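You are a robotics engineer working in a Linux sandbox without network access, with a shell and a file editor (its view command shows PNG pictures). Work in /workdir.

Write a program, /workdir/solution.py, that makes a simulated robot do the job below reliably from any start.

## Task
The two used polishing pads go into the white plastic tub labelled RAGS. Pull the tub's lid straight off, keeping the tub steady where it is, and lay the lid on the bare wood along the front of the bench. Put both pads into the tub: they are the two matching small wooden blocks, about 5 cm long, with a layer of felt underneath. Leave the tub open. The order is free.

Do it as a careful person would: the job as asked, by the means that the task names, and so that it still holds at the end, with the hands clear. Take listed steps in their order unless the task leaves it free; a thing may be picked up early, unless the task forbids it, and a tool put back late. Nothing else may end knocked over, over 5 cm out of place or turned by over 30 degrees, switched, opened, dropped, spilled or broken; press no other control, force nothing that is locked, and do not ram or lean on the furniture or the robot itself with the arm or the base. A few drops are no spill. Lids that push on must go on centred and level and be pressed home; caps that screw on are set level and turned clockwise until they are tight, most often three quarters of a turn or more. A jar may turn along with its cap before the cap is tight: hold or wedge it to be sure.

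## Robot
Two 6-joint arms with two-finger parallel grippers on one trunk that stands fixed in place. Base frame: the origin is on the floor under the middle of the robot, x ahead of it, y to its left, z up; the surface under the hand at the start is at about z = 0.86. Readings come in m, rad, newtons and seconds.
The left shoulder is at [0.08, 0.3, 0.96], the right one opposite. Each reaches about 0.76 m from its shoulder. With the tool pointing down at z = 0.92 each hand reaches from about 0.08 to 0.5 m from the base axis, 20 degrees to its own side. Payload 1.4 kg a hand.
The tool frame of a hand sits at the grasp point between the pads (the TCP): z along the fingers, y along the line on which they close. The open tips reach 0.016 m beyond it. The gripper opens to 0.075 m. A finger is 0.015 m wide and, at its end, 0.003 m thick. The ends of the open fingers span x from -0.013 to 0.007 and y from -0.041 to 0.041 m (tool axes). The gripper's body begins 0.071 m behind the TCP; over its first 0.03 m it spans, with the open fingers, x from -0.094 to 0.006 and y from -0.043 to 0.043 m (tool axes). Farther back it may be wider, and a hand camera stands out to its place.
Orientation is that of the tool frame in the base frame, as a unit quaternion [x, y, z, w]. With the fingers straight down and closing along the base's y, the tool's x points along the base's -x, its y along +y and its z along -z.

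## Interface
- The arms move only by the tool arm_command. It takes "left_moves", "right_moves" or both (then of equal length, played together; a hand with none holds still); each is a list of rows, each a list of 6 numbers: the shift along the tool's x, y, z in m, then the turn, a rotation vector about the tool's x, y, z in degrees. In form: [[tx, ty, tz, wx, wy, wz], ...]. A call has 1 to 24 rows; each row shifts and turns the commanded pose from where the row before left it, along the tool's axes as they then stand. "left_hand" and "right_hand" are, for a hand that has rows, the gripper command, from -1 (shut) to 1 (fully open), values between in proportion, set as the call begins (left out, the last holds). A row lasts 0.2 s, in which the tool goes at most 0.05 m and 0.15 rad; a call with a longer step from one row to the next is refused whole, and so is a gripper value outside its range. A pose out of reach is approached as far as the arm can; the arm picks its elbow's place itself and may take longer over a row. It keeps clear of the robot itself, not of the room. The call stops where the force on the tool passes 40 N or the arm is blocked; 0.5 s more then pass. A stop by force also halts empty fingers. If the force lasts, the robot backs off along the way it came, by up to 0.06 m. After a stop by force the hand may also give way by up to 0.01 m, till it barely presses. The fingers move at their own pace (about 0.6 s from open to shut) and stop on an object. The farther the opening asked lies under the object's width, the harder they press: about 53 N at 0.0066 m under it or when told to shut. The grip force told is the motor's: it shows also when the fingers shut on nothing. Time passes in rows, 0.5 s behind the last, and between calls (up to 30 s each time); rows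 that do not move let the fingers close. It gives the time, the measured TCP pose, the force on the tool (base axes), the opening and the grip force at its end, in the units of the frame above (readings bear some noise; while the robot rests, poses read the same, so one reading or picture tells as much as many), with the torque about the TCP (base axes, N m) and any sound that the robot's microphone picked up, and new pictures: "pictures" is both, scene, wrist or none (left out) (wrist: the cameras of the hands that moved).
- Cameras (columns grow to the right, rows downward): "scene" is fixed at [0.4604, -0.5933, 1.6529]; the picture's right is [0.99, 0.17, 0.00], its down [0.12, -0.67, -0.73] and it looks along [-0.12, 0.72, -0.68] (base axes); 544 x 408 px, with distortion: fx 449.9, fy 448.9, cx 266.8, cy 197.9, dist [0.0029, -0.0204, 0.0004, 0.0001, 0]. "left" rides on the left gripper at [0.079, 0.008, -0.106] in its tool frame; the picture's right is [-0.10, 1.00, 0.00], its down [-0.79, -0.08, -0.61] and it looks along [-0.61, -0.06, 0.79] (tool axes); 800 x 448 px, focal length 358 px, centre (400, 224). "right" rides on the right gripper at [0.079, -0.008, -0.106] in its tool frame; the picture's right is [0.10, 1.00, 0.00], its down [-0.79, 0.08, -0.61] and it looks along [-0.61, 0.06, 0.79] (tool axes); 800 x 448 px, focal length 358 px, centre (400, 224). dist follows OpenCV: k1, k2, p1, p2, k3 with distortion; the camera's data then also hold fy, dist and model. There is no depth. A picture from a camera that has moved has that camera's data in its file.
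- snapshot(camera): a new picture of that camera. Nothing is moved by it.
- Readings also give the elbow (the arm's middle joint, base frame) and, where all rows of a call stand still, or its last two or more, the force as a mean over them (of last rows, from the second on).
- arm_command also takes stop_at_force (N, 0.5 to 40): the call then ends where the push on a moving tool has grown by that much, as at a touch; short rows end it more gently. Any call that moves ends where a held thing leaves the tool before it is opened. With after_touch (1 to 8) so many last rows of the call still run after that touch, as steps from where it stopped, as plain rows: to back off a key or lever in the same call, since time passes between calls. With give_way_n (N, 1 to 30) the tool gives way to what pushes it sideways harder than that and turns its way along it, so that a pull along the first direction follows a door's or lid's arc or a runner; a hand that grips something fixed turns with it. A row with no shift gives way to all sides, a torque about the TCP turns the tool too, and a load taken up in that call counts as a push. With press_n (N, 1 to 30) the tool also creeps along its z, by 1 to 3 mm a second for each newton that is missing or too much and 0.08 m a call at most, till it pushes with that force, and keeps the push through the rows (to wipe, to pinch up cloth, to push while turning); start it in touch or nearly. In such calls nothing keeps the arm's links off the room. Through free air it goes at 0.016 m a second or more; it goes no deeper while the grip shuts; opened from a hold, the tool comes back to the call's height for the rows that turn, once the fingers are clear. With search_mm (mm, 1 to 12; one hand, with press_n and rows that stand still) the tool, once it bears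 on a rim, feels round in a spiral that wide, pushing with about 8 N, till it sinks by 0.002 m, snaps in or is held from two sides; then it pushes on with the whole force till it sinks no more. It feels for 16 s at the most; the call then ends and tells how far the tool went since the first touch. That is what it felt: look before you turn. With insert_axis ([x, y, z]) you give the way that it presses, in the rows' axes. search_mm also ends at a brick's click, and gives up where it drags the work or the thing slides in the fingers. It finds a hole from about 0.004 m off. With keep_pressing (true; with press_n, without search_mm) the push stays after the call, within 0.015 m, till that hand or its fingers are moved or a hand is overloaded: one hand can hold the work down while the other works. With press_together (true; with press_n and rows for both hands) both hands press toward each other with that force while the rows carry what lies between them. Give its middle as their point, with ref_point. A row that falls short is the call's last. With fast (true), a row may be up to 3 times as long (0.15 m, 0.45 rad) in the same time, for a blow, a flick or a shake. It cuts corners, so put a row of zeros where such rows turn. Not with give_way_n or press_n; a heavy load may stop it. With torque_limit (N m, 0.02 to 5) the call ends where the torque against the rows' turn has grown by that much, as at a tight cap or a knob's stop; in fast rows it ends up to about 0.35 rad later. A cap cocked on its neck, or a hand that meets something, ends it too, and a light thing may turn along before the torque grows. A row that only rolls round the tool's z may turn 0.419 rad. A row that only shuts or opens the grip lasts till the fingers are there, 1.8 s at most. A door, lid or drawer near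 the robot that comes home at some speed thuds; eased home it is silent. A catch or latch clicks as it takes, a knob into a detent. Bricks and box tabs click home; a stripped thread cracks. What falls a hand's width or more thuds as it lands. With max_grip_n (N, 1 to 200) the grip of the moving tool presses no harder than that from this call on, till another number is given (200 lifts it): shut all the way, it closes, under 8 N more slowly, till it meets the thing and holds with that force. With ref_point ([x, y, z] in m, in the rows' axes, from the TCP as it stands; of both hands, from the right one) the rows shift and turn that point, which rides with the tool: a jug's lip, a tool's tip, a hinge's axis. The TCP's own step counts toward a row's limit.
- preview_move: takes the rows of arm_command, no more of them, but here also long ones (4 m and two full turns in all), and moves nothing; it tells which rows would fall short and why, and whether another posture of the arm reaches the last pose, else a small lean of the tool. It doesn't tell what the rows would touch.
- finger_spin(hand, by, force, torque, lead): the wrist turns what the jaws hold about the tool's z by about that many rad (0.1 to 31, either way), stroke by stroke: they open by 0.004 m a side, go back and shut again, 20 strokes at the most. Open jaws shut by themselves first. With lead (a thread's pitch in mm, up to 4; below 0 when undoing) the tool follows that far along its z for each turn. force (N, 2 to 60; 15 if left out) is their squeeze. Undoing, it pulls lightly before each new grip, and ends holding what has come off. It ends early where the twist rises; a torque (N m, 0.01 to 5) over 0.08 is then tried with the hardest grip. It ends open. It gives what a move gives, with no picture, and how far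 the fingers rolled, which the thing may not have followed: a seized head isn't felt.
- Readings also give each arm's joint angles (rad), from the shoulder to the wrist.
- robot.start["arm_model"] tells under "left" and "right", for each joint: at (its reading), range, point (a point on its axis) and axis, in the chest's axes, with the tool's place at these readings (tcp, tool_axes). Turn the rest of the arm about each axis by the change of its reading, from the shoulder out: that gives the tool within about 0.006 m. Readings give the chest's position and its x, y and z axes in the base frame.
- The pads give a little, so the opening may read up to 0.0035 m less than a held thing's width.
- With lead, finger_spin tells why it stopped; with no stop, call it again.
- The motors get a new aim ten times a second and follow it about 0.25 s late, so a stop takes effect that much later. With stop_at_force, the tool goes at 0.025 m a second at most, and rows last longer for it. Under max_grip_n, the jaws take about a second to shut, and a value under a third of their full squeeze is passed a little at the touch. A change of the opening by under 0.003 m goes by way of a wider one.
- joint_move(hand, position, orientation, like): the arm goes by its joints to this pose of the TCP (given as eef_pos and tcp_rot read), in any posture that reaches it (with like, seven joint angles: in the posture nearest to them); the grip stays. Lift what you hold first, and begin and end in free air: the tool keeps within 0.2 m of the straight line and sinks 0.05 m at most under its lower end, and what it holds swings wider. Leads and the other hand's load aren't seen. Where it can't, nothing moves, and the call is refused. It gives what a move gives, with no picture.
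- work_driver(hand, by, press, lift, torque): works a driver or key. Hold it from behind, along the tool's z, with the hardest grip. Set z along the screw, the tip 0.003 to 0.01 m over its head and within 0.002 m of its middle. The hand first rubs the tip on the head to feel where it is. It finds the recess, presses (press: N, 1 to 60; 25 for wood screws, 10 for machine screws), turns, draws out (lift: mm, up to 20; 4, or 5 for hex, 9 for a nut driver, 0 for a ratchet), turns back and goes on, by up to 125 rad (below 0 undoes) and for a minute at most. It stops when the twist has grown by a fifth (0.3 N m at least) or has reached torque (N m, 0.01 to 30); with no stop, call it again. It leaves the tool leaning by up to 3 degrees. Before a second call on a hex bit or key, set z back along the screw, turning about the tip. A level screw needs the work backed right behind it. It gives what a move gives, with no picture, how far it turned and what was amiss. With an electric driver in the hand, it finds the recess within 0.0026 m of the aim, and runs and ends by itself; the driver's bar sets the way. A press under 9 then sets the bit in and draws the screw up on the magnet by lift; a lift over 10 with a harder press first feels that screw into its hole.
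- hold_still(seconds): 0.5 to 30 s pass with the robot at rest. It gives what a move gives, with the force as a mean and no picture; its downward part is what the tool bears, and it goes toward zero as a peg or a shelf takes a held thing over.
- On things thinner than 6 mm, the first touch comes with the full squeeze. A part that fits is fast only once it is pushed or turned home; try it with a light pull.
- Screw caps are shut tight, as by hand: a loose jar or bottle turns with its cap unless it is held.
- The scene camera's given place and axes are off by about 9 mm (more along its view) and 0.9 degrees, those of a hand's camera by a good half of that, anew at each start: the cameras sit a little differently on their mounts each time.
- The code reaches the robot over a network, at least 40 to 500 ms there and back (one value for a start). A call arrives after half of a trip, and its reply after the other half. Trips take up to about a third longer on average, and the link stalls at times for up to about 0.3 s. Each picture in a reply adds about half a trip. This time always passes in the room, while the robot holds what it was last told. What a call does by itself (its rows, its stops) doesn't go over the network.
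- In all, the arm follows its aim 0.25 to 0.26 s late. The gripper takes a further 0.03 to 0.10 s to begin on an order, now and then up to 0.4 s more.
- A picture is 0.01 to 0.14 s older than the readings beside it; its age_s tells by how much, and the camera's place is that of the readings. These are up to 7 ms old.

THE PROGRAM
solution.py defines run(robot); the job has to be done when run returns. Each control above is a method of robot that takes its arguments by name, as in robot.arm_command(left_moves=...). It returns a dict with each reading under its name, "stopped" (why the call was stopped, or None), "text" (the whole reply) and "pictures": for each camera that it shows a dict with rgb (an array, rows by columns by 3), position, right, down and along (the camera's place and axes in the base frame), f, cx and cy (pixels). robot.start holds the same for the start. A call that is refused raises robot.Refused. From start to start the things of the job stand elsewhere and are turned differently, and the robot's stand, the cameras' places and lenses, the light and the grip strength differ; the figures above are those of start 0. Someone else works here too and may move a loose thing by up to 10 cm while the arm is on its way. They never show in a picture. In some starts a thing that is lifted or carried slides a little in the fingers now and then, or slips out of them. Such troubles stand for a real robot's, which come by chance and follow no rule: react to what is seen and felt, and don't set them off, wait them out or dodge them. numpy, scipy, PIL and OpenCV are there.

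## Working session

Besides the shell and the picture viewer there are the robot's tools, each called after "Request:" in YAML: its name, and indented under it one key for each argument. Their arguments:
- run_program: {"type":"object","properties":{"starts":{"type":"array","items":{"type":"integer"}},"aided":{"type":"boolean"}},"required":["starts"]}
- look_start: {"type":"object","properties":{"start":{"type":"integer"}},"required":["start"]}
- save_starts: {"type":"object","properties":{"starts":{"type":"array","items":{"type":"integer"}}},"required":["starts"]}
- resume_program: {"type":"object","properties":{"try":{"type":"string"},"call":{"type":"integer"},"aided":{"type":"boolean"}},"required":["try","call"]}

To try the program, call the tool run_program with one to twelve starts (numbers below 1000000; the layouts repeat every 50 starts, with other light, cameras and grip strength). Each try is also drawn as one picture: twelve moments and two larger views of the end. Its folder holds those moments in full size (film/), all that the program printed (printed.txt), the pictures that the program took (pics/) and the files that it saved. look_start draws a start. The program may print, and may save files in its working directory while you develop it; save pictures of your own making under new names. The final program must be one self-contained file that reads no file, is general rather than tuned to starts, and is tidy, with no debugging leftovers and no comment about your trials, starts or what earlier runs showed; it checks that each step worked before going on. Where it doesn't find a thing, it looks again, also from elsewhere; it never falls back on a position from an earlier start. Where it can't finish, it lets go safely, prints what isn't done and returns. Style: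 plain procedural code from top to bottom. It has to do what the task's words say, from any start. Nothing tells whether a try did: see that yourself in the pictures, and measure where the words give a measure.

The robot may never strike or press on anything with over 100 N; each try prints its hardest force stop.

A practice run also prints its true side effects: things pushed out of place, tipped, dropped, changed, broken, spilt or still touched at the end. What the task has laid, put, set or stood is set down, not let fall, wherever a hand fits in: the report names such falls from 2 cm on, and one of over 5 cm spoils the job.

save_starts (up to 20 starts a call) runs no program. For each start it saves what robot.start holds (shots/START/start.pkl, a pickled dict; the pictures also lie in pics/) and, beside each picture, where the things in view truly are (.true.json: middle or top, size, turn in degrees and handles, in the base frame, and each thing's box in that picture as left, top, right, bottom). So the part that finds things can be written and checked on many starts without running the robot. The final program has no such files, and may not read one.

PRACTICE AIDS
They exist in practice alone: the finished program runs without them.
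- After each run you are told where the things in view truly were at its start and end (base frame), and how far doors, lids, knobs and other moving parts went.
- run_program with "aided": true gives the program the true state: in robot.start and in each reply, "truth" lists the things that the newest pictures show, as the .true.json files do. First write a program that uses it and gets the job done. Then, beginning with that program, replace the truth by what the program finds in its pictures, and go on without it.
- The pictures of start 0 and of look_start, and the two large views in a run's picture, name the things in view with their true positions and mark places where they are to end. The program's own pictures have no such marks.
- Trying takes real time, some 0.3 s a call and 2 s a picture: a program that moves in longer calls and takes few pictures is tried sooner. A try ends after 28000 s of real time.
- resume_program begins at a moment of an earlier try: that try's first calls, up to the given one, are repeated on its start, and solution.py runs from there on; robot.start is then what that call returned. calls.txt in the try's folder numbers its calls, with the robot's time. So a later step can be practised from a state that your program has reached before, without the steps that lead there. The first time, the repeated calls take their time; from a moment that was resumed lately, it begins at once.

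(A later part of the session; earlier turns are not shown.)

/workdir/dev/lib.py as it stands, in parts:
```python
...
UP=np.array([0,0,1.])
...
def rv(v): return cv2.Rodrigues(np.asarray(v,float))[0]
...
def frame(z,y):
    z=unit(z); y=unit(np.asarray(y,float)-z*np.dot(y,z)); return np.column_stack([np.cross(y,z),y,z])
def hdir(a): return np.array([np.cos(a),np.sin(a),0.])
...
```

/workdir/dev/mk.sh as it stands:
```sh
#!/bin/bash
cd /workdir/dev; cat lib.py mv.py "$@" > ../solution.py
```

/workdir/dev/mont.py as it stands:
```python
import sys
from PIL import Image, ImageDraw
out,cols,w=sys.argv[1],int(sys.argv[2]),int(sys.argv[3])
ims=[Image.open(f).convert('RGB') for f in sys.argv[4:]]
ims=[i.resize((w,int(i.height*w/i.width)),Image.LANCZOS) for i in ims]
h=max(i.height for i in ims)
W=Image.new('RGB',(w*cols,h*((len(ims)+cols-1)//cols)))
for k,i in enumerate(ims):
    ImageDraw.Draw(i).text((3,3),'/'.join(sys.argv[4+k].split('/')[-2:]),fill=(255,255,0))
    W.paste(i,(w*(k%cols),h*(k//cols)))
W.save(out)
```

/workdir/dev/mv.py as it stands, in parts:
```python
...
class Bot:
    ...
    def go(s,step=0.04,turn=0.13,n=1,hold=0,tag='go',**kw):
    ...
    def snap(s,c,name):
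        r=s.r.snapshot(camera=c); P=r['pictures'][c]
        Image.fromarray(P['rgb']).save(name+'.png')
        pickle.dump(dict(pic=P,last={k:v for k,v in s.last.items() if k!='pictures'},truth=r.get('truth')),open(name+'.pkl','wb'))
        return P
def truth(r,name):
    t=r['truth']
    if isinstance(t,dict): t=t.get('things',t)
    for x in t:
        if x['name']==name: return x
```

View /workdir/m.png

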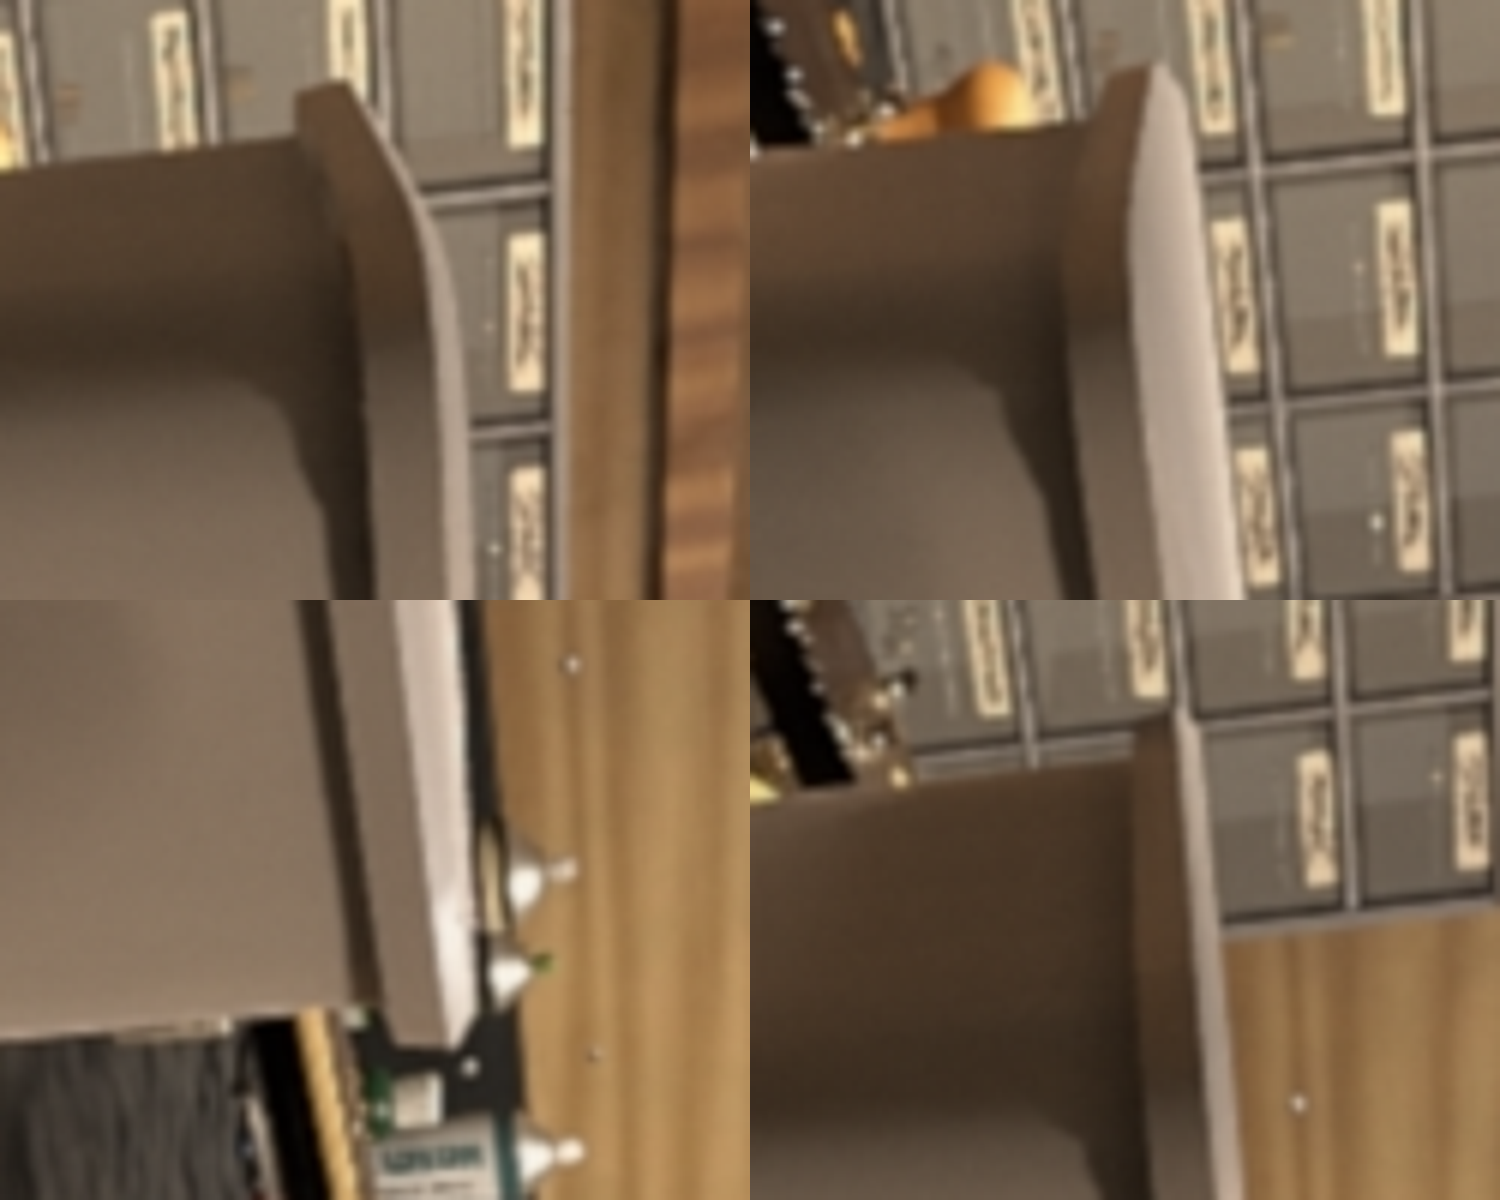

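```bash
cd /workdir/dev; cat > vis.py <<'E'
def camRt(P):
    R=np.column_stack([P['right'],P['down'],P['along']]).astype(float)
    return Rot.from_matrix(R).as_matrix(),np.array(P['position'],float)
def project(P,X,Rt=None):
    R,t=Rt or camRt(P)
    c=(np.asarray(X)-t)@R
    x=c[...,:2]/np.maximum(c[...,2:],1e-3)
    if 'dist' in P:
        k=P['dist'];r2=np.minimum((x**2).sum(-1,keepdims=True),1.5)
        x=x*(1+k[0]*r2+k[1]*r2*r2)
    return x*[P['f'],P.get('fy',P['f'])]+[P['cx'],P['cy']]
def rrect(a,b,r,z,step=0.004):
    pts=[];nr=[]
    for k,(sx,sy) in enumerate([(1,1),(-1,1),(-1,-1),(1,-1)]):
        for t in np.linspace(0,np.pi/2,7)+k*np.pi/2:
            n=np.array([np.cos(t),np.sin(t),0]);pts.append([sx*(a-r),sy*(b-r),z]+r*n);nr.append(n)
        L=2*((a if k%2==0 else b)-r);d=np.array([-n[1],n[0],0]);p=pts[-1];m=int(L/step)
        for i in range(1,m): pts.append(p+d*L*i/m);nr.append(n)
    return np.array(pts),np.array(nr)
E
cat > t2.py <<'E'
exec(open('lib.py').read());exec(open('vis.py').read())
from PIL import Image
ims=[]
for n in ['b0','b2','b4','b5']:
    d=pickle.load(open(f'../runs/003_start0/{n}.pkl','rb'));P=d['pic'];im=P['rgb'].copy()
    T=[t for t in d['truth'] if t['name']=='white tub'][0]
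    Rz=rv([0,0,np.radians(T['yaw'])]);c=np.array([*T['centre'][:2],0])
    for a,b,r,z in [(0.068,0.05,0.02,1.017),(0.068,0.05,0.02,1.01),(0.064,0.047,0.018,0.88),(0.06,0.043,0.018,0.86)]:
        for u in project(P,rrect(a,b,r,z)[0]@Rz.T+c): cv2.circle(im,tuple(int(v) for v in u),1,(0,255,0),-1)
    ims.append(im)
Image.fromarray(np.vstack([np.hstack(ims[:2]),np.hstack(ims[2:])])).save('../m.png')
E
python3 t2.py
```

```text
(no output)
```

View /workdir/m.png

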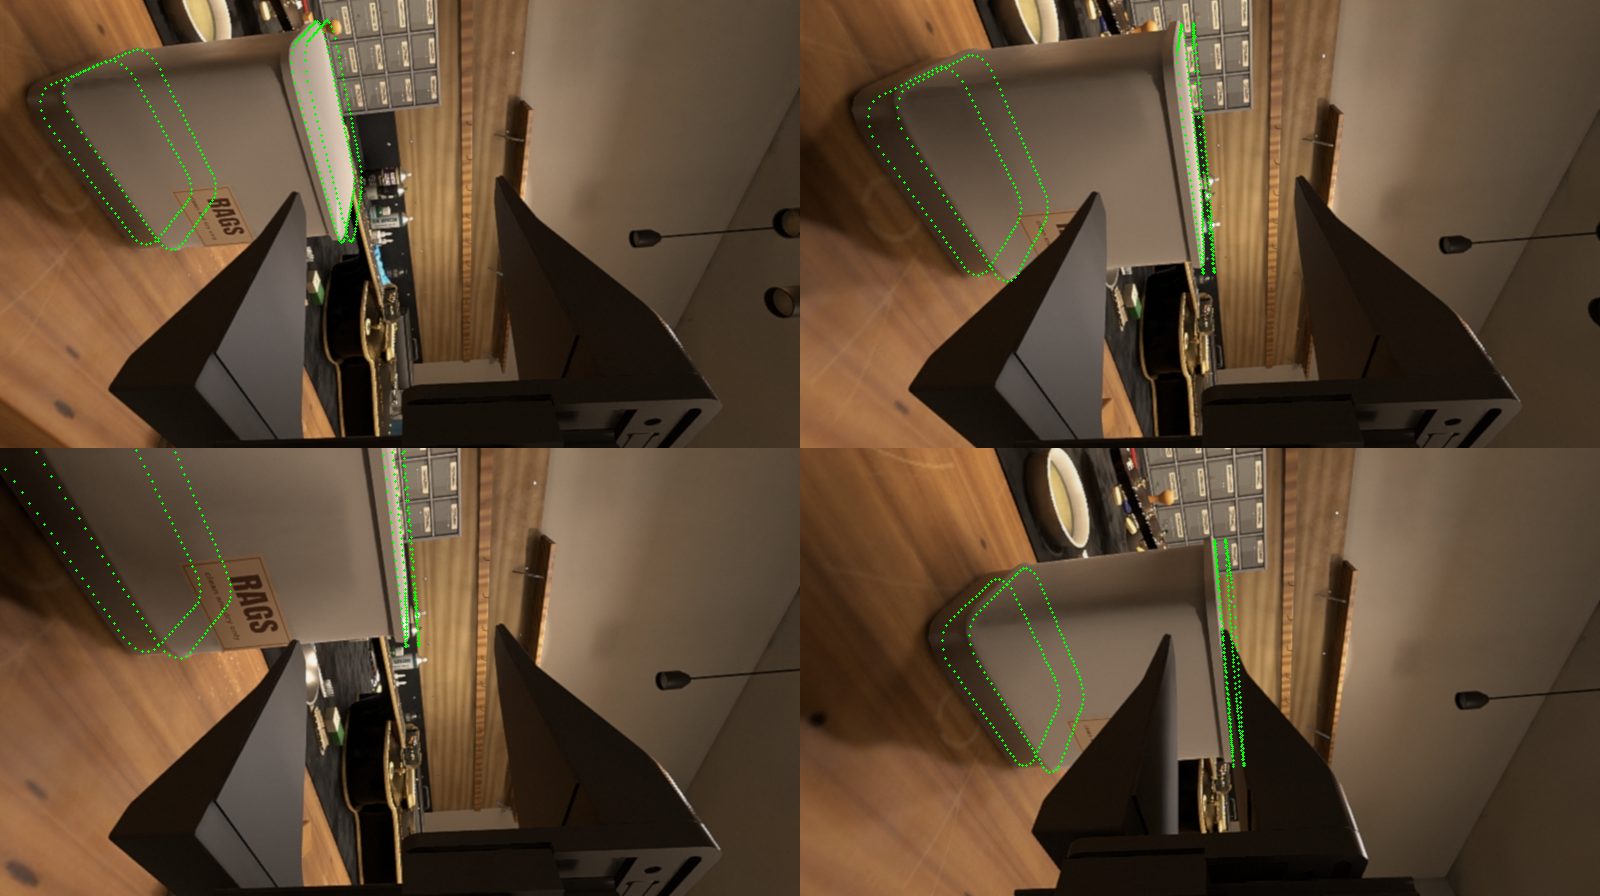

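```bash
cd /workdir/dev; cat > e2.py <<'E'
def tt(r):
    print('     TRUE',[(t['name'][6:],t['centre'],t['yaw'],t['tilt']) for t in r['truth'] if 'tub' in t['name']])
def run(robot):
    B=Bot(robot)
    z=hdir(np.radians(3)); R=frame(z,UP)
    B.cmd['left']=(np.array([0.4340548,0.166859,1.014]),frame(hdir(np.radians(2)),UP))
    c=np.array([0.532,0.146,1.0095])
    def S(n):
        B.snap('left',n); r=robot.snapshot(camera='scene'); tt(r)
    B.go(left=(c-z*0.075,R),left_hand=-0.4,hold=2); S('c0')
    B.go(left=(c-z*0.059,R),step=0.004,hold=2); S('c1')
    B.go(left=(None,None),left_hand=-1,hold=4); S('c2')
    for i in range(4):
        B.go(left=(B.cmd['left'][0]+UP*0.008,R),step=0.002,hold=3); S(f'c{3+i}')
    print(B.last['text'])
E
./mk.sh e2.py
```

```text
(no output)
```

Request:
resume_program:
  try: "003_start0"
  call: 9
  aided: true

```text
start 0: the program ran to its end; ended at 28 s after 21 calls; force stops 0; side effects: none; picture: runs/004_start0/film.png
truly, at the start (base frame, m): white tub middle [0.524, 0.17, 0.935], turned -88.0 degrees; felt oil pad middle [0.523, -0.16, 0.874], turned 135.0 degrees; felt wax pad middle [0.426, -0.061, 0.874], turned 110.0 degrees; white tub lid middle [0.524, 0.17, 1.014], turned -88.0 degrees; oil dish middle [0.695, 0.23, 0.874], turned -90.0 degrees; sanding block middle [0.715, 0.32, 0.878], turned -2.0 degrees; guitar bridge middle [0.695, -0.165, 0.869], turned -10.0 degrees; green buffing compound bar middle [0.753, -0.218, 0.871], turned -84.0 degrees; bone nut blank middle [0.735, 0.145, 0.866], turned -82.0 degrees; steel screw dish middle [0.695, -0.065, 0.872], turned -90.0 degrees; practice fingerboard middle [0.745, 0.515, 0.875], turned -90.0 degrees; D tuning key middle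 [0.799, 0.215, 0.905], turned to -0.0 degrees (shut 0.0, open 360.0); A tuning key middle [0.799, 0.18, 0.914], turned to -0.0 degrees (shut 0.0, open 360.0); fret hammer middle [0.775, 0.425, 0.87], turned 0.0 degrees; low E tuning key middle [0.799, 0.145, 0.922], turned to -0.0 degrees (shut 0.0, open 360.0); old toothbrush middle [0.765, -0.07, 0.871], turned -88.0 degrees
truly, at the end (base frame, m): white tub middle [0.532, 0.146, 0.935], turned -87.0 degrees; bench front strip top [0.505, -0.6, 0.86], turned -90.0 degrees; felt oil pad middle [0.523, -0.16, 0.874], turned 135.0 degrees; felt wax pad middle [0.426, -0.061, 0.874], turned 110.0 degrees; white tub lid middle [0.532, 0.146, 1.014], turned -87.0 degrees; oil dish middle [0.695, 0.23, 0.874], turned -90.0 degrees; bone nut blank middle [0.735, 0.145, 0.866], turned -82.0 degrees; sanding block middle [0.715, 0.32, 0.878], turned -2.0 degrees; steel screw dish middle [0.695, -0.065, 0.872], turned -90.0 degrees; low E tuning key middle [0.799, 0.145, 0.922], turned to -0.0 degrees (shut 0.0, open 360.0); guitar bridge middle [0.695, -0.165, 0.869], turned -10.0 degrees; A tuning key middle [0.799, 0.18, 0.914], turned to -0.0 degrees (shut 0.0, open 360.0); D tuning key middle [0.799, 0.215, 0.905], turned to -0.0 degrees (shut 0.0, open 360.0); green buffing compound bar middle [0.753, -0.218, 0.871], turned -84.0 degrees; old toothbrush middle [0.765, -0.07, 0.871], turned -88.0 degrees; cork neck rest middle [0.849, 0.025, 0.905], turned -90.0 degrees
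truly, parts that move: D tuning key turns from 0 (shut) to 360 (open) degrees: -0 at the start, -0 to -0 on the way, -0 at the end; A tuning key turns from 0 (shut) to 360 (open) degrees: -0 at the start, -0 to -0 on the way, -0 at the end; low E tuning key turns from 0 (shut) to 360 (open) degrees: -0 at the start, -0 to -0 on the way, -0 at the end; pickup selector switch turns from -22 (shut) to 22 (open) degrees: -0 at the start, -0 to -0 on the way, -0 at the end; high E tuning key turns from 0 (shut) to 360 (open) degrees: 0 at the start, 0 to 0 on the way, 0 at the end; B tuning key turns from 0 (shut) to 360 (open) degrees: 0 at the start, 0 to 0 on the way, 0 at the end
 0.146, 0.935], -87.0, 0), ('tub lid', [0.532, 0.146, 1.014], -87.0, 0)]
[go] t=18.2 stop=None
   left p=[0.4714 0.1434 1.0111] dp=[-1.6809  0.4878 -6.4   ] dR=[ 0.4  0.5 -0.1] F=[0.5, -1.2, -2.3] T=[-0.05, -0.05, -0.02] w=0.0 g=40.9
   right p=[ 0.3935 -0.2996  1.0061] dp=[0.2 0.4 0.2] dR=[ 0.  -0.1  0.1] F=[-0.7, 0.7, -0.5] T=[-0.01, 0.05, -0.02] w=0.0749 g=0.0
     TRUE [('tub', [0.532, 0.146, 0.935], -87.0, 0), ('tub lid', [0.532, 0.146, 1.014], -87.0, 0)]
[go] t=21.1 stop=None
   left p=[0.4725 0.1428 1.0195] dp=[-0.5809 -0.1122 -6.    ] dR=[ 0.4  0.5 -0.1] F=[-1.8, -0.1, -2.7] T=[-0.04, -0.02, 0.03] w=0.0 g=40.9
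   right p=[ 0.3935 -0.2997  1.0061] dp=[0.2 0.3 0.2] dR=[ 0.  -0.1  0.1] F=[-0.4, 0.1, -1.4] T=[0.0, -0.01, 0.01] w=0.0749 g=0.0
     TRUE [('tub', [0.532, 0.146, 0.935], -87.0, 0), ('tub lid', [0.532, 0.146, 1.014], -87.0, 0)]
[go] t=24.0 stop=None
   left p=[0.4724 0.1425 1.027 ] dp=[-0.6809 -0.4122 -6.5   ] dR=[ 0.3  0.4 -0.1] F=[0.1, -0.1, -3.4] T=[-0.05, -0.03, 0.03] w=0.0 g=41.2
   right p=[ 0.3935 -0.2997  1.0062] dp=[0.2 0.3 0.3] dR=[ 0.  -0.1  0.1] F=[0.4, -0.9, -0.8] T=[-0.03, -0.04, 0.02] w=0.0749 g=0.0
     TRUE [('tub', [0.532, 0.146, 0.935], -87.0, 0), ('tub lid', [0.532, 0.146, 1.014], -87.0, 0)]
[go] t=26.9 stop=None
   left p=[0.4723 0.1429 1.0351] dp=[-0.7809 -0.0122 -6.4   ] dR=[ 0.4  0.5 -0.1] F=[0.3, -0.1, -3.3] T=[-0.02, -0.07, 0.01] w=0.0 g=41.4
   right p=[ 0.3936 -0.2997  1.0062] dp=[0.3 0.3 0.3] dR=[ 0.  -0.1  0.1] F=[0.5, -0.3, -0.1] T=[-0.01, 0.0, 0.0] w=0.0749 g=0.0
     TRUE [('tub', [0.532, 0.146, 0.935], -87.0, 0), ('tub lid', [0.532, 0.146, 1.014], -87.0, 0)]
t: 26.9
left_eef_pos: [0.4723, 0.1429, 1.0351]
left_tcp_rot: [0.491, 0.513, 0.512, 0.483]
left_wrist_force: [0.3, -0.1, -3.3]
left_mean force: [-0.78, 0.21, -2.94]
left_torque: [-0.02, -0.07, 0.01]
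left_gripper_width: 0.0
left_grip_force: 41.4
left_joint angles: [0.7, 0.211, 0.0, 2.402, -1.03, 2.321, -1.569]
left_elbow: [0.1179, 0.2509, 1.218]
right_eef_pos: [0.3936, -0.2997, 1.0062]
right_tcp_rot: [-0.004, 1.0, -0.003, -0.005]
right_wrist_force: [0.5, -0.3, -0.1]
right_mean force: [-0.14, -0.05, -0.77]
right_torque: [-0.01, 0.0, 0.0]
right_gripper_width: 0.0749
right_grip_force: 0.0
right_joint angles: [0.003, 0.438, 0.0, 1.185, 1.529, 1.578, -0.003]
right_elbow: [0.192, -0.299, 1.1991]
left joints allow a turn about the tool's z of: [0.349, -3.491]
chest position: [0.0001, 0.0001, 0.9599]
chest axes: [[1.0, 0.0, 0.0], [0.0, 1.0, 0.0], [0.0, 0.0, 1.0]]
```

```bash
cd /workdir/runs/004_start0; grep -v right printed.txt | head -14; python3 -c "
from PIL import Image
W=Image.new('RGB',(1500,1000))
for i in range(6):
    W.paste(Image.open(f'c{i}.png').crop((330,120,470,260)).resize((500,500),Image.BICUBIC),(500*(i%3),500*(i//3)))
W.save('/workdir/m.png')
"
```

```text
[go] t=10.1 stop=None
   left p=[0.4555 0.1425 1.01  ] dp=[-1.6028  0.4252  0.5   ] dR=[-0.2 -0.3 -0.1] F=[-1.9, 3.2, 1.0] T=[0.04, -0.01, -0.09] w=0.0227 g=0.1
     TRUE [('tub', [0.532, 0.146, 0.935], -87.0, 0), ('tub lid', [0.532, 0.146, 1.014], -87.0, 0)]
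[go] t=12.7 stop=None
   left p=[0.4709 0.1439 1.0123] dp=[-2.1809  0.9878  2.8   ] dR=[-0.  -0.3  0.3] F=[-2.6, 1.8, 1.0] T=[-0.02, -0.04, 0.04] w=0.0227 g=0.0
     TRUE [('tub', [0.532, 0.146, 0.935], -87.0, 0), ('tub lid', [0.532, 0.146, 1.014], -87.0, 0)]
[go] t=15.2 stop=None
   left p=[0.4716 0.1433 1.0113] dp=[-1.4809  0.3878  1.8   ] dR=[-0.2 -0.1 -0.1] F=[-0.9, 1.1, 0.2] T=[0.0, 0.01, 0.03] w=0.0 g=41.0
     TRUE [('tub', [0.532, 0.146, 0.935], -87.0, 0), ('tub lid', [0.532, 0.146, 1.014], -87.0, 0)]
[go] t=18.2 stop=None
   left p=[0.4714 0.1434 1.0111] dp=[-1.6809  0.4878 -6.4   ] dR=[ 0.4  0.5 -0.1] F=[0.5, -1.2, -2.3] T=[-0.05, -0.05, -0.02] w=0.0 g=40.9
     TRUE [('tub', [0.532, 0.146, 0.935], -87.0, 0), ('tub lid', [0.532, 0.146, 1.014], -87.0, 0)]
[go] t=21.1 stop=None
   left p=[0.4725 0.1428 1.0195] dp=[-0.5809 -0.1122 -6.    ] dR=[ 0.4  0.5 -0.1] F=[-1.8, -0.1, -2.7] T=[-0.04, -0.02, 0.03] w=0.0 g=40.9
```

View /workdir/m.png

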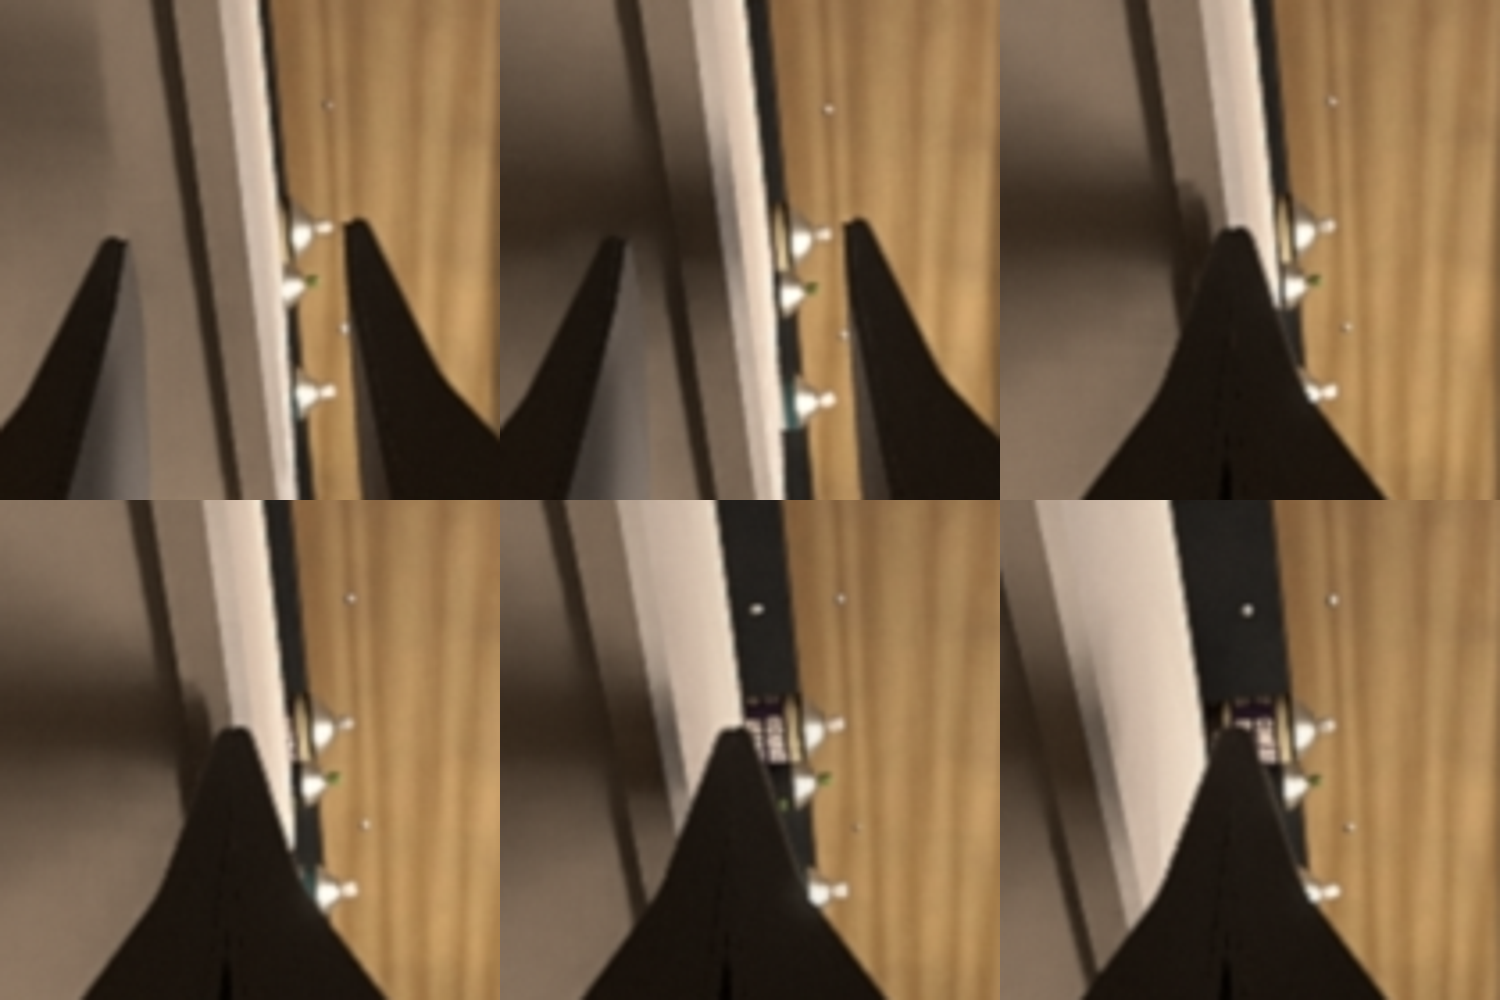

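```bash
cd /workdir/dev; sed -i 's/if h+._eef_pos. not in r: continue/if h not in s.hands: continue/; s/s.n=0/s.n=0; s.hands=["left","right"]/' mv.py; cat > e2.py <<'E'
def tt(r):
    print('     TRUE',[(t['name'][6:],t['centre'],t['yaw'],t['tilt']) for t in r['truth'] if 'tub' in t['name']])
def run(robot):
    B=Bot(robot);B.hands=['left']
    z=hdir(np.radians(3)); R=frame(z,UP)
    B.cmd['left']=(np.array([0.4340548,0.166859,1.014]),frame(hdir(np.radians(2)),UP))
    c=np.array([0.532,0.146,1.007])
    def S(n):
        B.snap('left',n); r=robot.snapshot(camera='scene'); tt(r); return truth(r,'white tub lid')
    B.go(left=(c-z*0.075,R),left_hand=-0.4,hold=2)
    B.go(left=(c-z*0.059,R),step=0.004,hold=2)
    for i in range(12):
        B.go(left=(B.cmd['left'][0]+z*0.002,R),hold=2); t=S(f'd{i}')
        if t['centre'][0]>0.5335: break
    B.go(left=(None,None),left_hand=-1,hold=4); S('c0')
    for i in range(5):
        B.go(left=(B.cmd['left'][0]+UP*0.008,R),step=0.002,hold=3); S(f'c{1+i}')
    print(B.last['text'])
E
./mk.sh e2.py
```

```text
(no output)
```

Request:
resume_program:
  try: "003_start0"
  call: 9
  aided: true

```text
start 0: the program ran to its end; ended at 39 s after 35 calls; force stops 0; side effects: rag tub was pushed out of place; rag tub/cap is still touched; picture: runs/005_start0/film.png
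truly, at the start (base frame, m): white tub middle [0.524, 0.17, 0.935], turned -88.0 degrees; felt oil pad middle [0.523, -0.16, 0.874], turned 135.0 degrees; felt wax pad middle [0.426, -0.061, 0.874], turned 110.0 degrees; white tub lid middle [0.524, 0.17, 1.014], turned -88.0 degrees; oil dish middle [0.695, 0.23, 0.874], turned -90.0 degrees; sanding block middle [0.715, 0.32, 0.878], turned -2.0 degrees; guitar bridge middle [0.695, -0.165, 0.869], turned -10.0 degrees; green buffing compound bar middle [0.753, -0.218, 0.871], turned -84.0 degrees; bone nut blank middle [0.735, 0.145, 0.866], turned -82.0 degrees; steel screw dish middle [0.695, -0.065, 0.872], turned -90.0 degrees; practice fingerboard middle [0.745, 0.515, 0.875], turned -90.0 degrees; D tuning key middle [0.799, 0.215, 0.905], turned to -0.0 degrees (shut 0.0, open 360.0); A tuning key middle [0.799, 0.18, 0.914], turned to -0.0 degrees (shut 0.0, open 360.0); fret hammer middle [0.775, 0.425, 0.87], turned 0.0 degrees; low E tuning key middle [0.799, 0.145, 0.922], turned to -0.0 degrees (shut 0.0, open 360.0); old toothbrush middle [0.765, -0.07, 0.871], turned -88.0 degrees
truly, at the end (base frame, m): white tub middle [0.532, 0.15, 0.952], turned -86.0 degrees; bench front strip top [0.505, -0.6, 0.86], turned -90.0 degrees; felt oil pad middle [0.523, -0.16, 0.874], turned 135.0 degrees; felt wax pad middle [0.426, -0.061, 0.874], turned 110.0 degrees; white tub lid middle [0.537, 0.146, 1.03], turned -86.0 degrees; oil dish middle [0.695, 0.23, 0.874], turned -90.0 degrees; bone nut blank middle [0.735, 0.145, 0.866], turned -82.0 degrees; sanding block middle [0.715, 0.32, 0.878], turned -2.0 degrees; low E tuning key middle [0.799, 0.145, 0.922], turned to -0.0 degrees (shut 0.0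, open 360.0); steel screw dish middle [0.695, -0.065, 0.872], turned -90.0 degrees; A tuning key middle [0.799, 0.18, 0.914], turned to -0.0 degrees (shut 0.0, open 360.0); D tuning key middle [0.799, 0.215, 0.905], turned to -0.0 degrees (shut 0.0, open 360.0); guitar bridge middle [0.695, -0.165, 0.869], turned -10.0 degrees; pickup selector switch middle [0.75, -0.334, 0.967], turned to -0.0 degrees (shut -22.0, open 22.0); old toothbrush middle [0.765, -0.07, 0.871], turned -88.0 degrees; green buffing compound bar middle [0.753, -0.218, 0.871], turned -84.0 degrees
truly, parts that move: D tuning key turns from 0 (shut) to 360 (open) degrees: -0 at the start, -0 to -0 on the way, -0 at the end; A tuning key turns from 0 (shut) to 360 (open) degrees: -0 at the start, -0 to -0 on the way, -0 at the end; low E tuning key turns from 0 (shut) to 360 (open) degrees: -0 at the start, -0 to -0 on the way, -0 at the end; pickup selector switch turns from -22 (shut) to 22 (open) degrees: -0 at the start, -0 to -0 on the way, -0 at the end
, 0.935], -86.0, 0), ('tub lid', [0.535, 0.146, 1.014], -86.0, 0)]
[go] t=23.5 stop=None
   left p=[0.4816 0.1433 1.009 ] dp=[-1.4672 -0.1355  2.    ] dR=[-0.2 -0.3 -0.1] F=[-2.4, 0.8, 1.8] T=[0.03, 0.04, 0.03] w=0.0058 g=53.1
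     TRUE [('tub', [0.536, 0.146, 0.935], -86.0, 0), ('tub lid', [0.537, 0.146, 1.014], -86.0, 0)]
[go] t=26.4 stop=None
   left p=[0.4821 0.1431 1.01  ] dp=[-0.9672 -0.3355 -5.    ] dR=[ 0.1 -0.1 -0.1] F=[-0.7, -0.5, -4.1] T=[-0.06, -0.13, 0.04] w=0.0058 g=53.5
     TRUE [('tub', [0.537, 0.146, 0.936], -86.0, 0), ('tub lid', [0.537, 0.146, 1.014], -86.0, 1)]
[go] t=29.3 stop=None
   left p=[0.4821 0.1433 1.0132] dp=[-0.9672 -0.1355 -9.8   ] dR=[ 1.1  1.  -0.1] F=[0.1, -0.7, -3.3] T=[-0.05, -0.06, 0.06] w=0.0058 g=52.6
     TRUE [('tub', [0.535, 0.148, 0.937], -86.0, 2), ('tub lid', [0.537, 0.146, 1.016], -86.0, 2)]
[go] t=32.2 stop=None
   left p=[0.4814 0.1441 1.0156] dp=[ -1.6672   0.6645 -15.4   ] dR=[ 1.8  1.9 -0.2] F=[0.0, 0.2, -4.3] T=[0.0, 0.01, 0.01] w=0.0058 g=53.0
     TRUE [('tub', [0.533, 0.15, 0.939], -86.0, 4), ('tub lid', [0.536, 0.147, 1.017], -86.0, 4)]
[go] t=35.1 stop=None
   left p=[0.4816 0.1438 1.0216] dp=[ -1.4672   0.3645 -17.4   ] dR=[ 2.   2.3 -0.1] F=[0.1, -0.5, -3.6] T=[-0.04, 0.02, 0.02] w=0.0058 g=53.2
     TRUE [('tub', [0.532, 0.15, 0.944], -86.0, 4), ('tub lid', [0.537, 0.146, 1.023], -86.0, 4)]
[go] t=38.0 stop=None
   left p=[0.4817 0.1438 1.0294] dp=[ -1.3672   0.3645 -17.6   ] dR=[ 2.1  2.4 -0.2] F=[-0.2, -0.1, -4.1] T=[-0.02, 0.03, 0.01] w=0.0058 g=52.6
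     TRUE [('tub', [0.532, 0.15, 0.952], -86.0, 4), ('tub lid', [0.537, 0.146, 1.03], -86.0, 4)]
t: 38.0
left_eef_pos: [0.4817, 0.1438, 1.0294]
left_tcp_rot: [0.507, 0.513, 0.511, 0.468]
left_wrist_force: [-0.2, -0.1, -4.1]
left_mean force: [-0.11, -0.27, -5.52]
left_torque: [-0.02, 0.03, 0.01]
left_gripper_width: 0.0058
left_grip_force: 52.6
left_joint angles: [0.681, 0.229, 0.0, 2.37, -0.972, 2.3, -1.573]
left_elbow: [0.122, 0.25, 1.217]
right_eef_pos: [0.3936, -0.2997, 1.0064]
right_tcp_rot: [-0.004, 1.0, -0.003, -0.004]
right_wrist_force: [-0.9, 0.2, 0.5]
right_mean force: [0.4, -0.02, -0.5]
right_torque: [-0.02, 0.0, 0.0]
right_gripper_width: 0.0749
right_grip_force: 0.0
right_joint angles: [0.003, 0.438, 0.0, 1.183, 1.529, 1.578, -0.003]
right_elbow: [0.192, -0.299, 1.1991]
left joints allow a turn about the tool's z of: [0.349, -3.491]
chest position: [0.0001, 0.0001, 0.9599]
chest axes: [[1.0, 0.0, 0.0], [0.0, 1.0, 0.0], [0.0, 0.0, 1.0]]
```

```bash
cd /workdir/runs/005_start0; grep -v right printed.txt | head -60; python3 /workdir/dev/mont.py /workdir/m.png 2 800 c0.png c1.png c2.png c3.png c4.png c5.png
```

```text
[go] t=10.1 stop=None
   left p=[0.4555 0.1425 1.0074] dp=[-1.6028  0.4252  0.4   ] dR=[-0.2 -0.2  0. ] F=[-1.9, 3.2, 1.1] T=[0.04, -0.01, -0.09] w=0.0227 g=0.1
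[go] t=12.1 stop=None
   left p=[0.4706 0.1438 1.0098] dp=[-2.4809  0.8878  2.8   ] dR=[-0.2 -0.4  0.3] F=[-3.0, 1.9, 1.8] T=[-0.01, -0.02, 0.04] w=0.0227 g=0.1
[go] t=13.3 stop=None
   left p=[0.4724 0.1432 1.0092] dp=[-2.6781  0.1831  2.2   ] dR=[-0.2 -0.3  0.3] F=[-3.1, 1.5, 0.8] T=[-0.02, -0.02, 0.04] w=0.0227 g=0.0
     TRUE [('tub', [0.532, 0.146, 0.935], -87.0, 0), ('tub lid', [0.532, 0.146, 1.014], -87.0, 0)]
[go] t=15.2 stop=None
   left p=[0.4746 0.1437 1.0093] dp=[-2.4754  0.5785  2.3   ] dR=[-0.  -0.3  0.3] F=[-2.8, 1.5, 0.4] T=[-0.02, -0.01, 0.05] w=0.0227 g=0.1
     TRUE [('tub', [0.532, 0.146, 0.935], -87.0, 0), ('tub lid', [0.532, 0.146, 1.014], -87.0, 0)]
[go] t=17.2 stop=None
   left p=[0.4767 0.1441 1.0082] dp=[-2.3726  0.8738  1.2   ] dR=[ 0.1 -0.2  0.3] F=[-2.7, 2.5, 0.7] T=[-0.06, -0.03, 0.06] w=0.0227 g=0.1
     TRUE [('tub', [0.532, 0.146, 0.935], -87.0, 0), ('tub lid', [0.532, 0.146, 1.014], -87.0, 0)]
[go] t=19.1 stop=None
   left p=[0.4783 0.1435 1.0089] dp=[-2.7699  0.1691  1.9   ] dR=[ 0.1 -0.2  0.3] F=[-3.8, 0.4, 0.9] T=[-0.02, -0.08, 0.03] w=0.0227 g=0.2
     TRUE [('tub', [0.533, 0.146, 0.935], -86.0, 0), ('tub lid', [0.533, 0.146, 1.014], -86.0, 0)]
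[go] t=21.0 stop=None
   left p=[0.4806 0.1438 1.0092] dp=[-2.4672  0.3645  2.2   ] dR=[-0.  -0.3  0.3] F=[-3.1, 2.1, 1.2] T=[0.0, -0.01, 0.06] w=0.0227 g=0.1
     TRUE [('tub', [0.535, 0.146, 0.935], -86.0, 0), ('tub lid', [0.535, 0.146, 1.014], -86.0, 0)]
[go] t=23.5 stop=None
   left p=[0.4816 0.1433 1.009 ] dp=[-1.4672 -0.1355  2.    ] dR=[-0.2 -0.3 -0.1] F=[-2.4, 0.8, 1.8] T=[0.03, 0.04, 0.03] w=0.0058 g=53.1
     TRUE [('tub', [0.536, 0.146, 0.935], -86.0, 0), ('tub lid', [0.537, 0.146, 1.014], -86.0, 0)]
[go] t=26.4 stop=None
   left p=[0.4821 0.1431 1.01  ] dp=[-0.9672 -0.3355 -5.    ] dR=[ 0.1 -0.1 -0.1] F=[-0.7, -0.5, -4.1] T=[-0.06, -0.13, 0.04] w=0.0058 g=53.5
     TRUE [('tub', [0.537, 0.146, 0.936], -86.0, 0), ('tub lid', [0.537, 0.146, 1.014], -86.0, 1)]
[go] t=29.3 stop=None
   left p=[0.4821 0.1433 1.0132] dp=[-0.9672 -0.1355 -9.8   ] dR=[ 1.1  1.  -0.1] F=[0.1, -0.7, -3.3] T=[-0.05, -0.06, 0.06] w=0.0058 g=52.6
     TRUE [('tub', [0.535, 0.148, 0.937], -86.0, 2), ('tub lid', [0.537, 0.146, 1.016], -86.0, 2)]
[go] t=32.2 stop=None
   left p=[0.4814 0.1441 1.0156] dp=[ -1.6672   0.6645 -15.4   ] dR=[ 1.8  1.9 -0.2] F=[0.0, 0.2, -4.3] T=[0.0, 0.01, 0.01] w=0.0058 g=53.0
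     TRUE [('tub', [0.533, 0.15, 0.939], -86.0, 4), ('tub lid', [0.536, 0.147, 1.017], -86.0, 4)]
[go] t=35.1 stop=None
   left p=[0.4816 0.1438 1.0216] dp=[ -1.4672   0.3645 -17.4   ] dR=[ 2.   2.3 -0.1] F=[0.1, -0.5, -3.6] T=[-0.04, 0.02, 0.02] w=0.0058 g=53.2
     TRUE [('tub', [0.532, 0.15, 0.944], -86.0, 4), ('tub lid', [0.537, 0.146, 1.023], -86.0, 4)]
[go] t=38.0 stop=None
   left p=[0.4817 0.1438 1.0294] dp=[ -1.3672   0.3645 -17.6   ] dR=[ 2.1  2.4 -0.2] F=[-0.2, -0.1, -4.1] T=[-0.02, 0.03, 0.01] w=0.0058 g=52.6
     TRUE [('tub', [0.532, 0.15, 0.952], -86.0, 4), ('tub lid', [0.537, 0.146, 1.03], -86.0, 4)]
t: 38.0
left_eef_pos: [0.4817, 0.1438, 1.0294]
left_tcp_rot: [0.507, 0.513, 0.511, 0.468]
left_wrist_force: [-0.2, -0.1, -4.1]
left_mean force: [-0.11, -0.27, -5.52]
left_torque: [-0.02, 0.03, 0.01]
left_gripper_width: 0.0058
left_grip_force: 52.6
left_joint angles: [0.681, 0.229, 0.0, 2.37, -0.972, 2.3, -1.573]
left_elbow: [0.122, 0.25, 1.217]
left joints allow a turn about the tool's z of: [0.349, -3.491]
chest position: [0.0001, 0.0001, 0.9599]
chest axes: [[1.0, 0.0, 0.0], [0.0, 1.0, 0.0], [0.0, 0.0, 1.0]]
```

View /workdir/m.png

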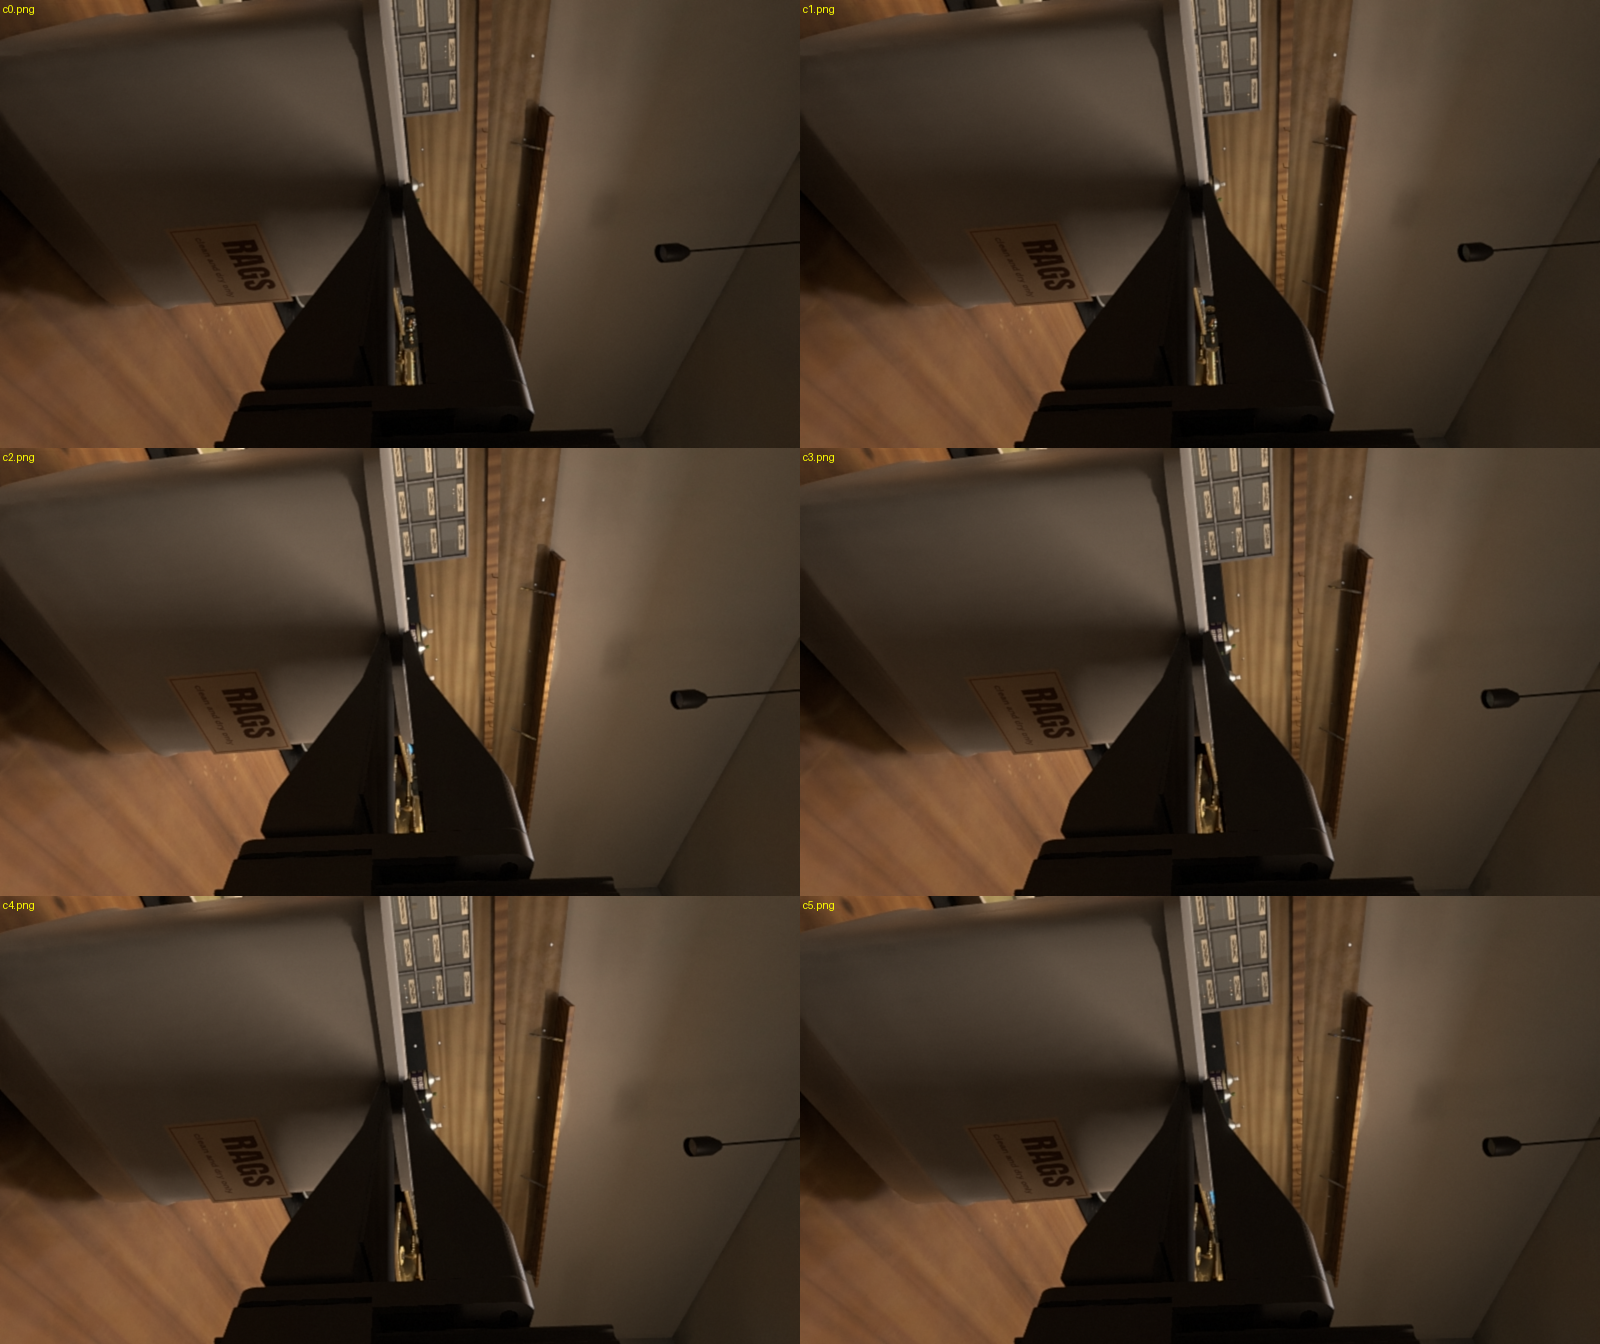

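```bash
cd /workdir/dev; cat >> mv.py <<'E'
def tt(r):
    print('     TRUE',[(t['name'][6:],t['centre'],t['yaw'],t['tilt']) for t in r['truth'] if 'tub' in t['name']])
def tilted(a,pitch):
    z=hdir(a)*np.cos(pitch)-UP*np.sin(pitch)
    return frame(z,hdir(a+np.pi/2))
E
cat > e3.py <<'E'
def run(robot):
    B=Bot(robot);B.hands=['right']
    c=np.array([0.532,0.146,0.975]); yaw=np.radians(3)
    corner=c-hdir(yaw)*0.045-hdir(yaw+np.pi/2)*0.063
    a=yaw+np.pi/4; d=hdir(a); R=tilted(a,np.radians(20)); z=R[:,2]
    def S(n):
        B.snap('right',n); r=robot.snapshot(camera='scene'); tt(r); return truth(r,'white tub lid')
    B.cmd['left']=(np.array([0.4340548,0.166859,1.014]),frame(hdir(np.radians(2)),UP))
    B.go(left=(np.array([0.40,0.25,1.03]),None))
    tip=corner+d*0.0375-z*0.016
    B.go(right=(tip-d*0.09,R),hold=2); S('a')
    B.go(right=(tip-d*0.012,R),step=0.01,hold=2); S('b')
    for i in range(12):
        B.go(right=(B.cmd['right'][0]+d*0.003,R),hold=2); t=S(f'd{i}')
        if np.linalg.norm(np.array(t['centre'][:2])-c[:2])>0.0025: break
    for g in (5,15,30,200):
        B.go(right=(None,None),right_hand=-1,max_grip_n=g,hold=6); S(f'g{g}')
    for i in range(4):
        B.go(right=(B.cmd['right'][0]+UP*0.008,R),step=0.002,hold=3); S(f'c{i}')
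    print(B.last['text'])
E
./mk.sh e3.py
```

```text
(no output)
```

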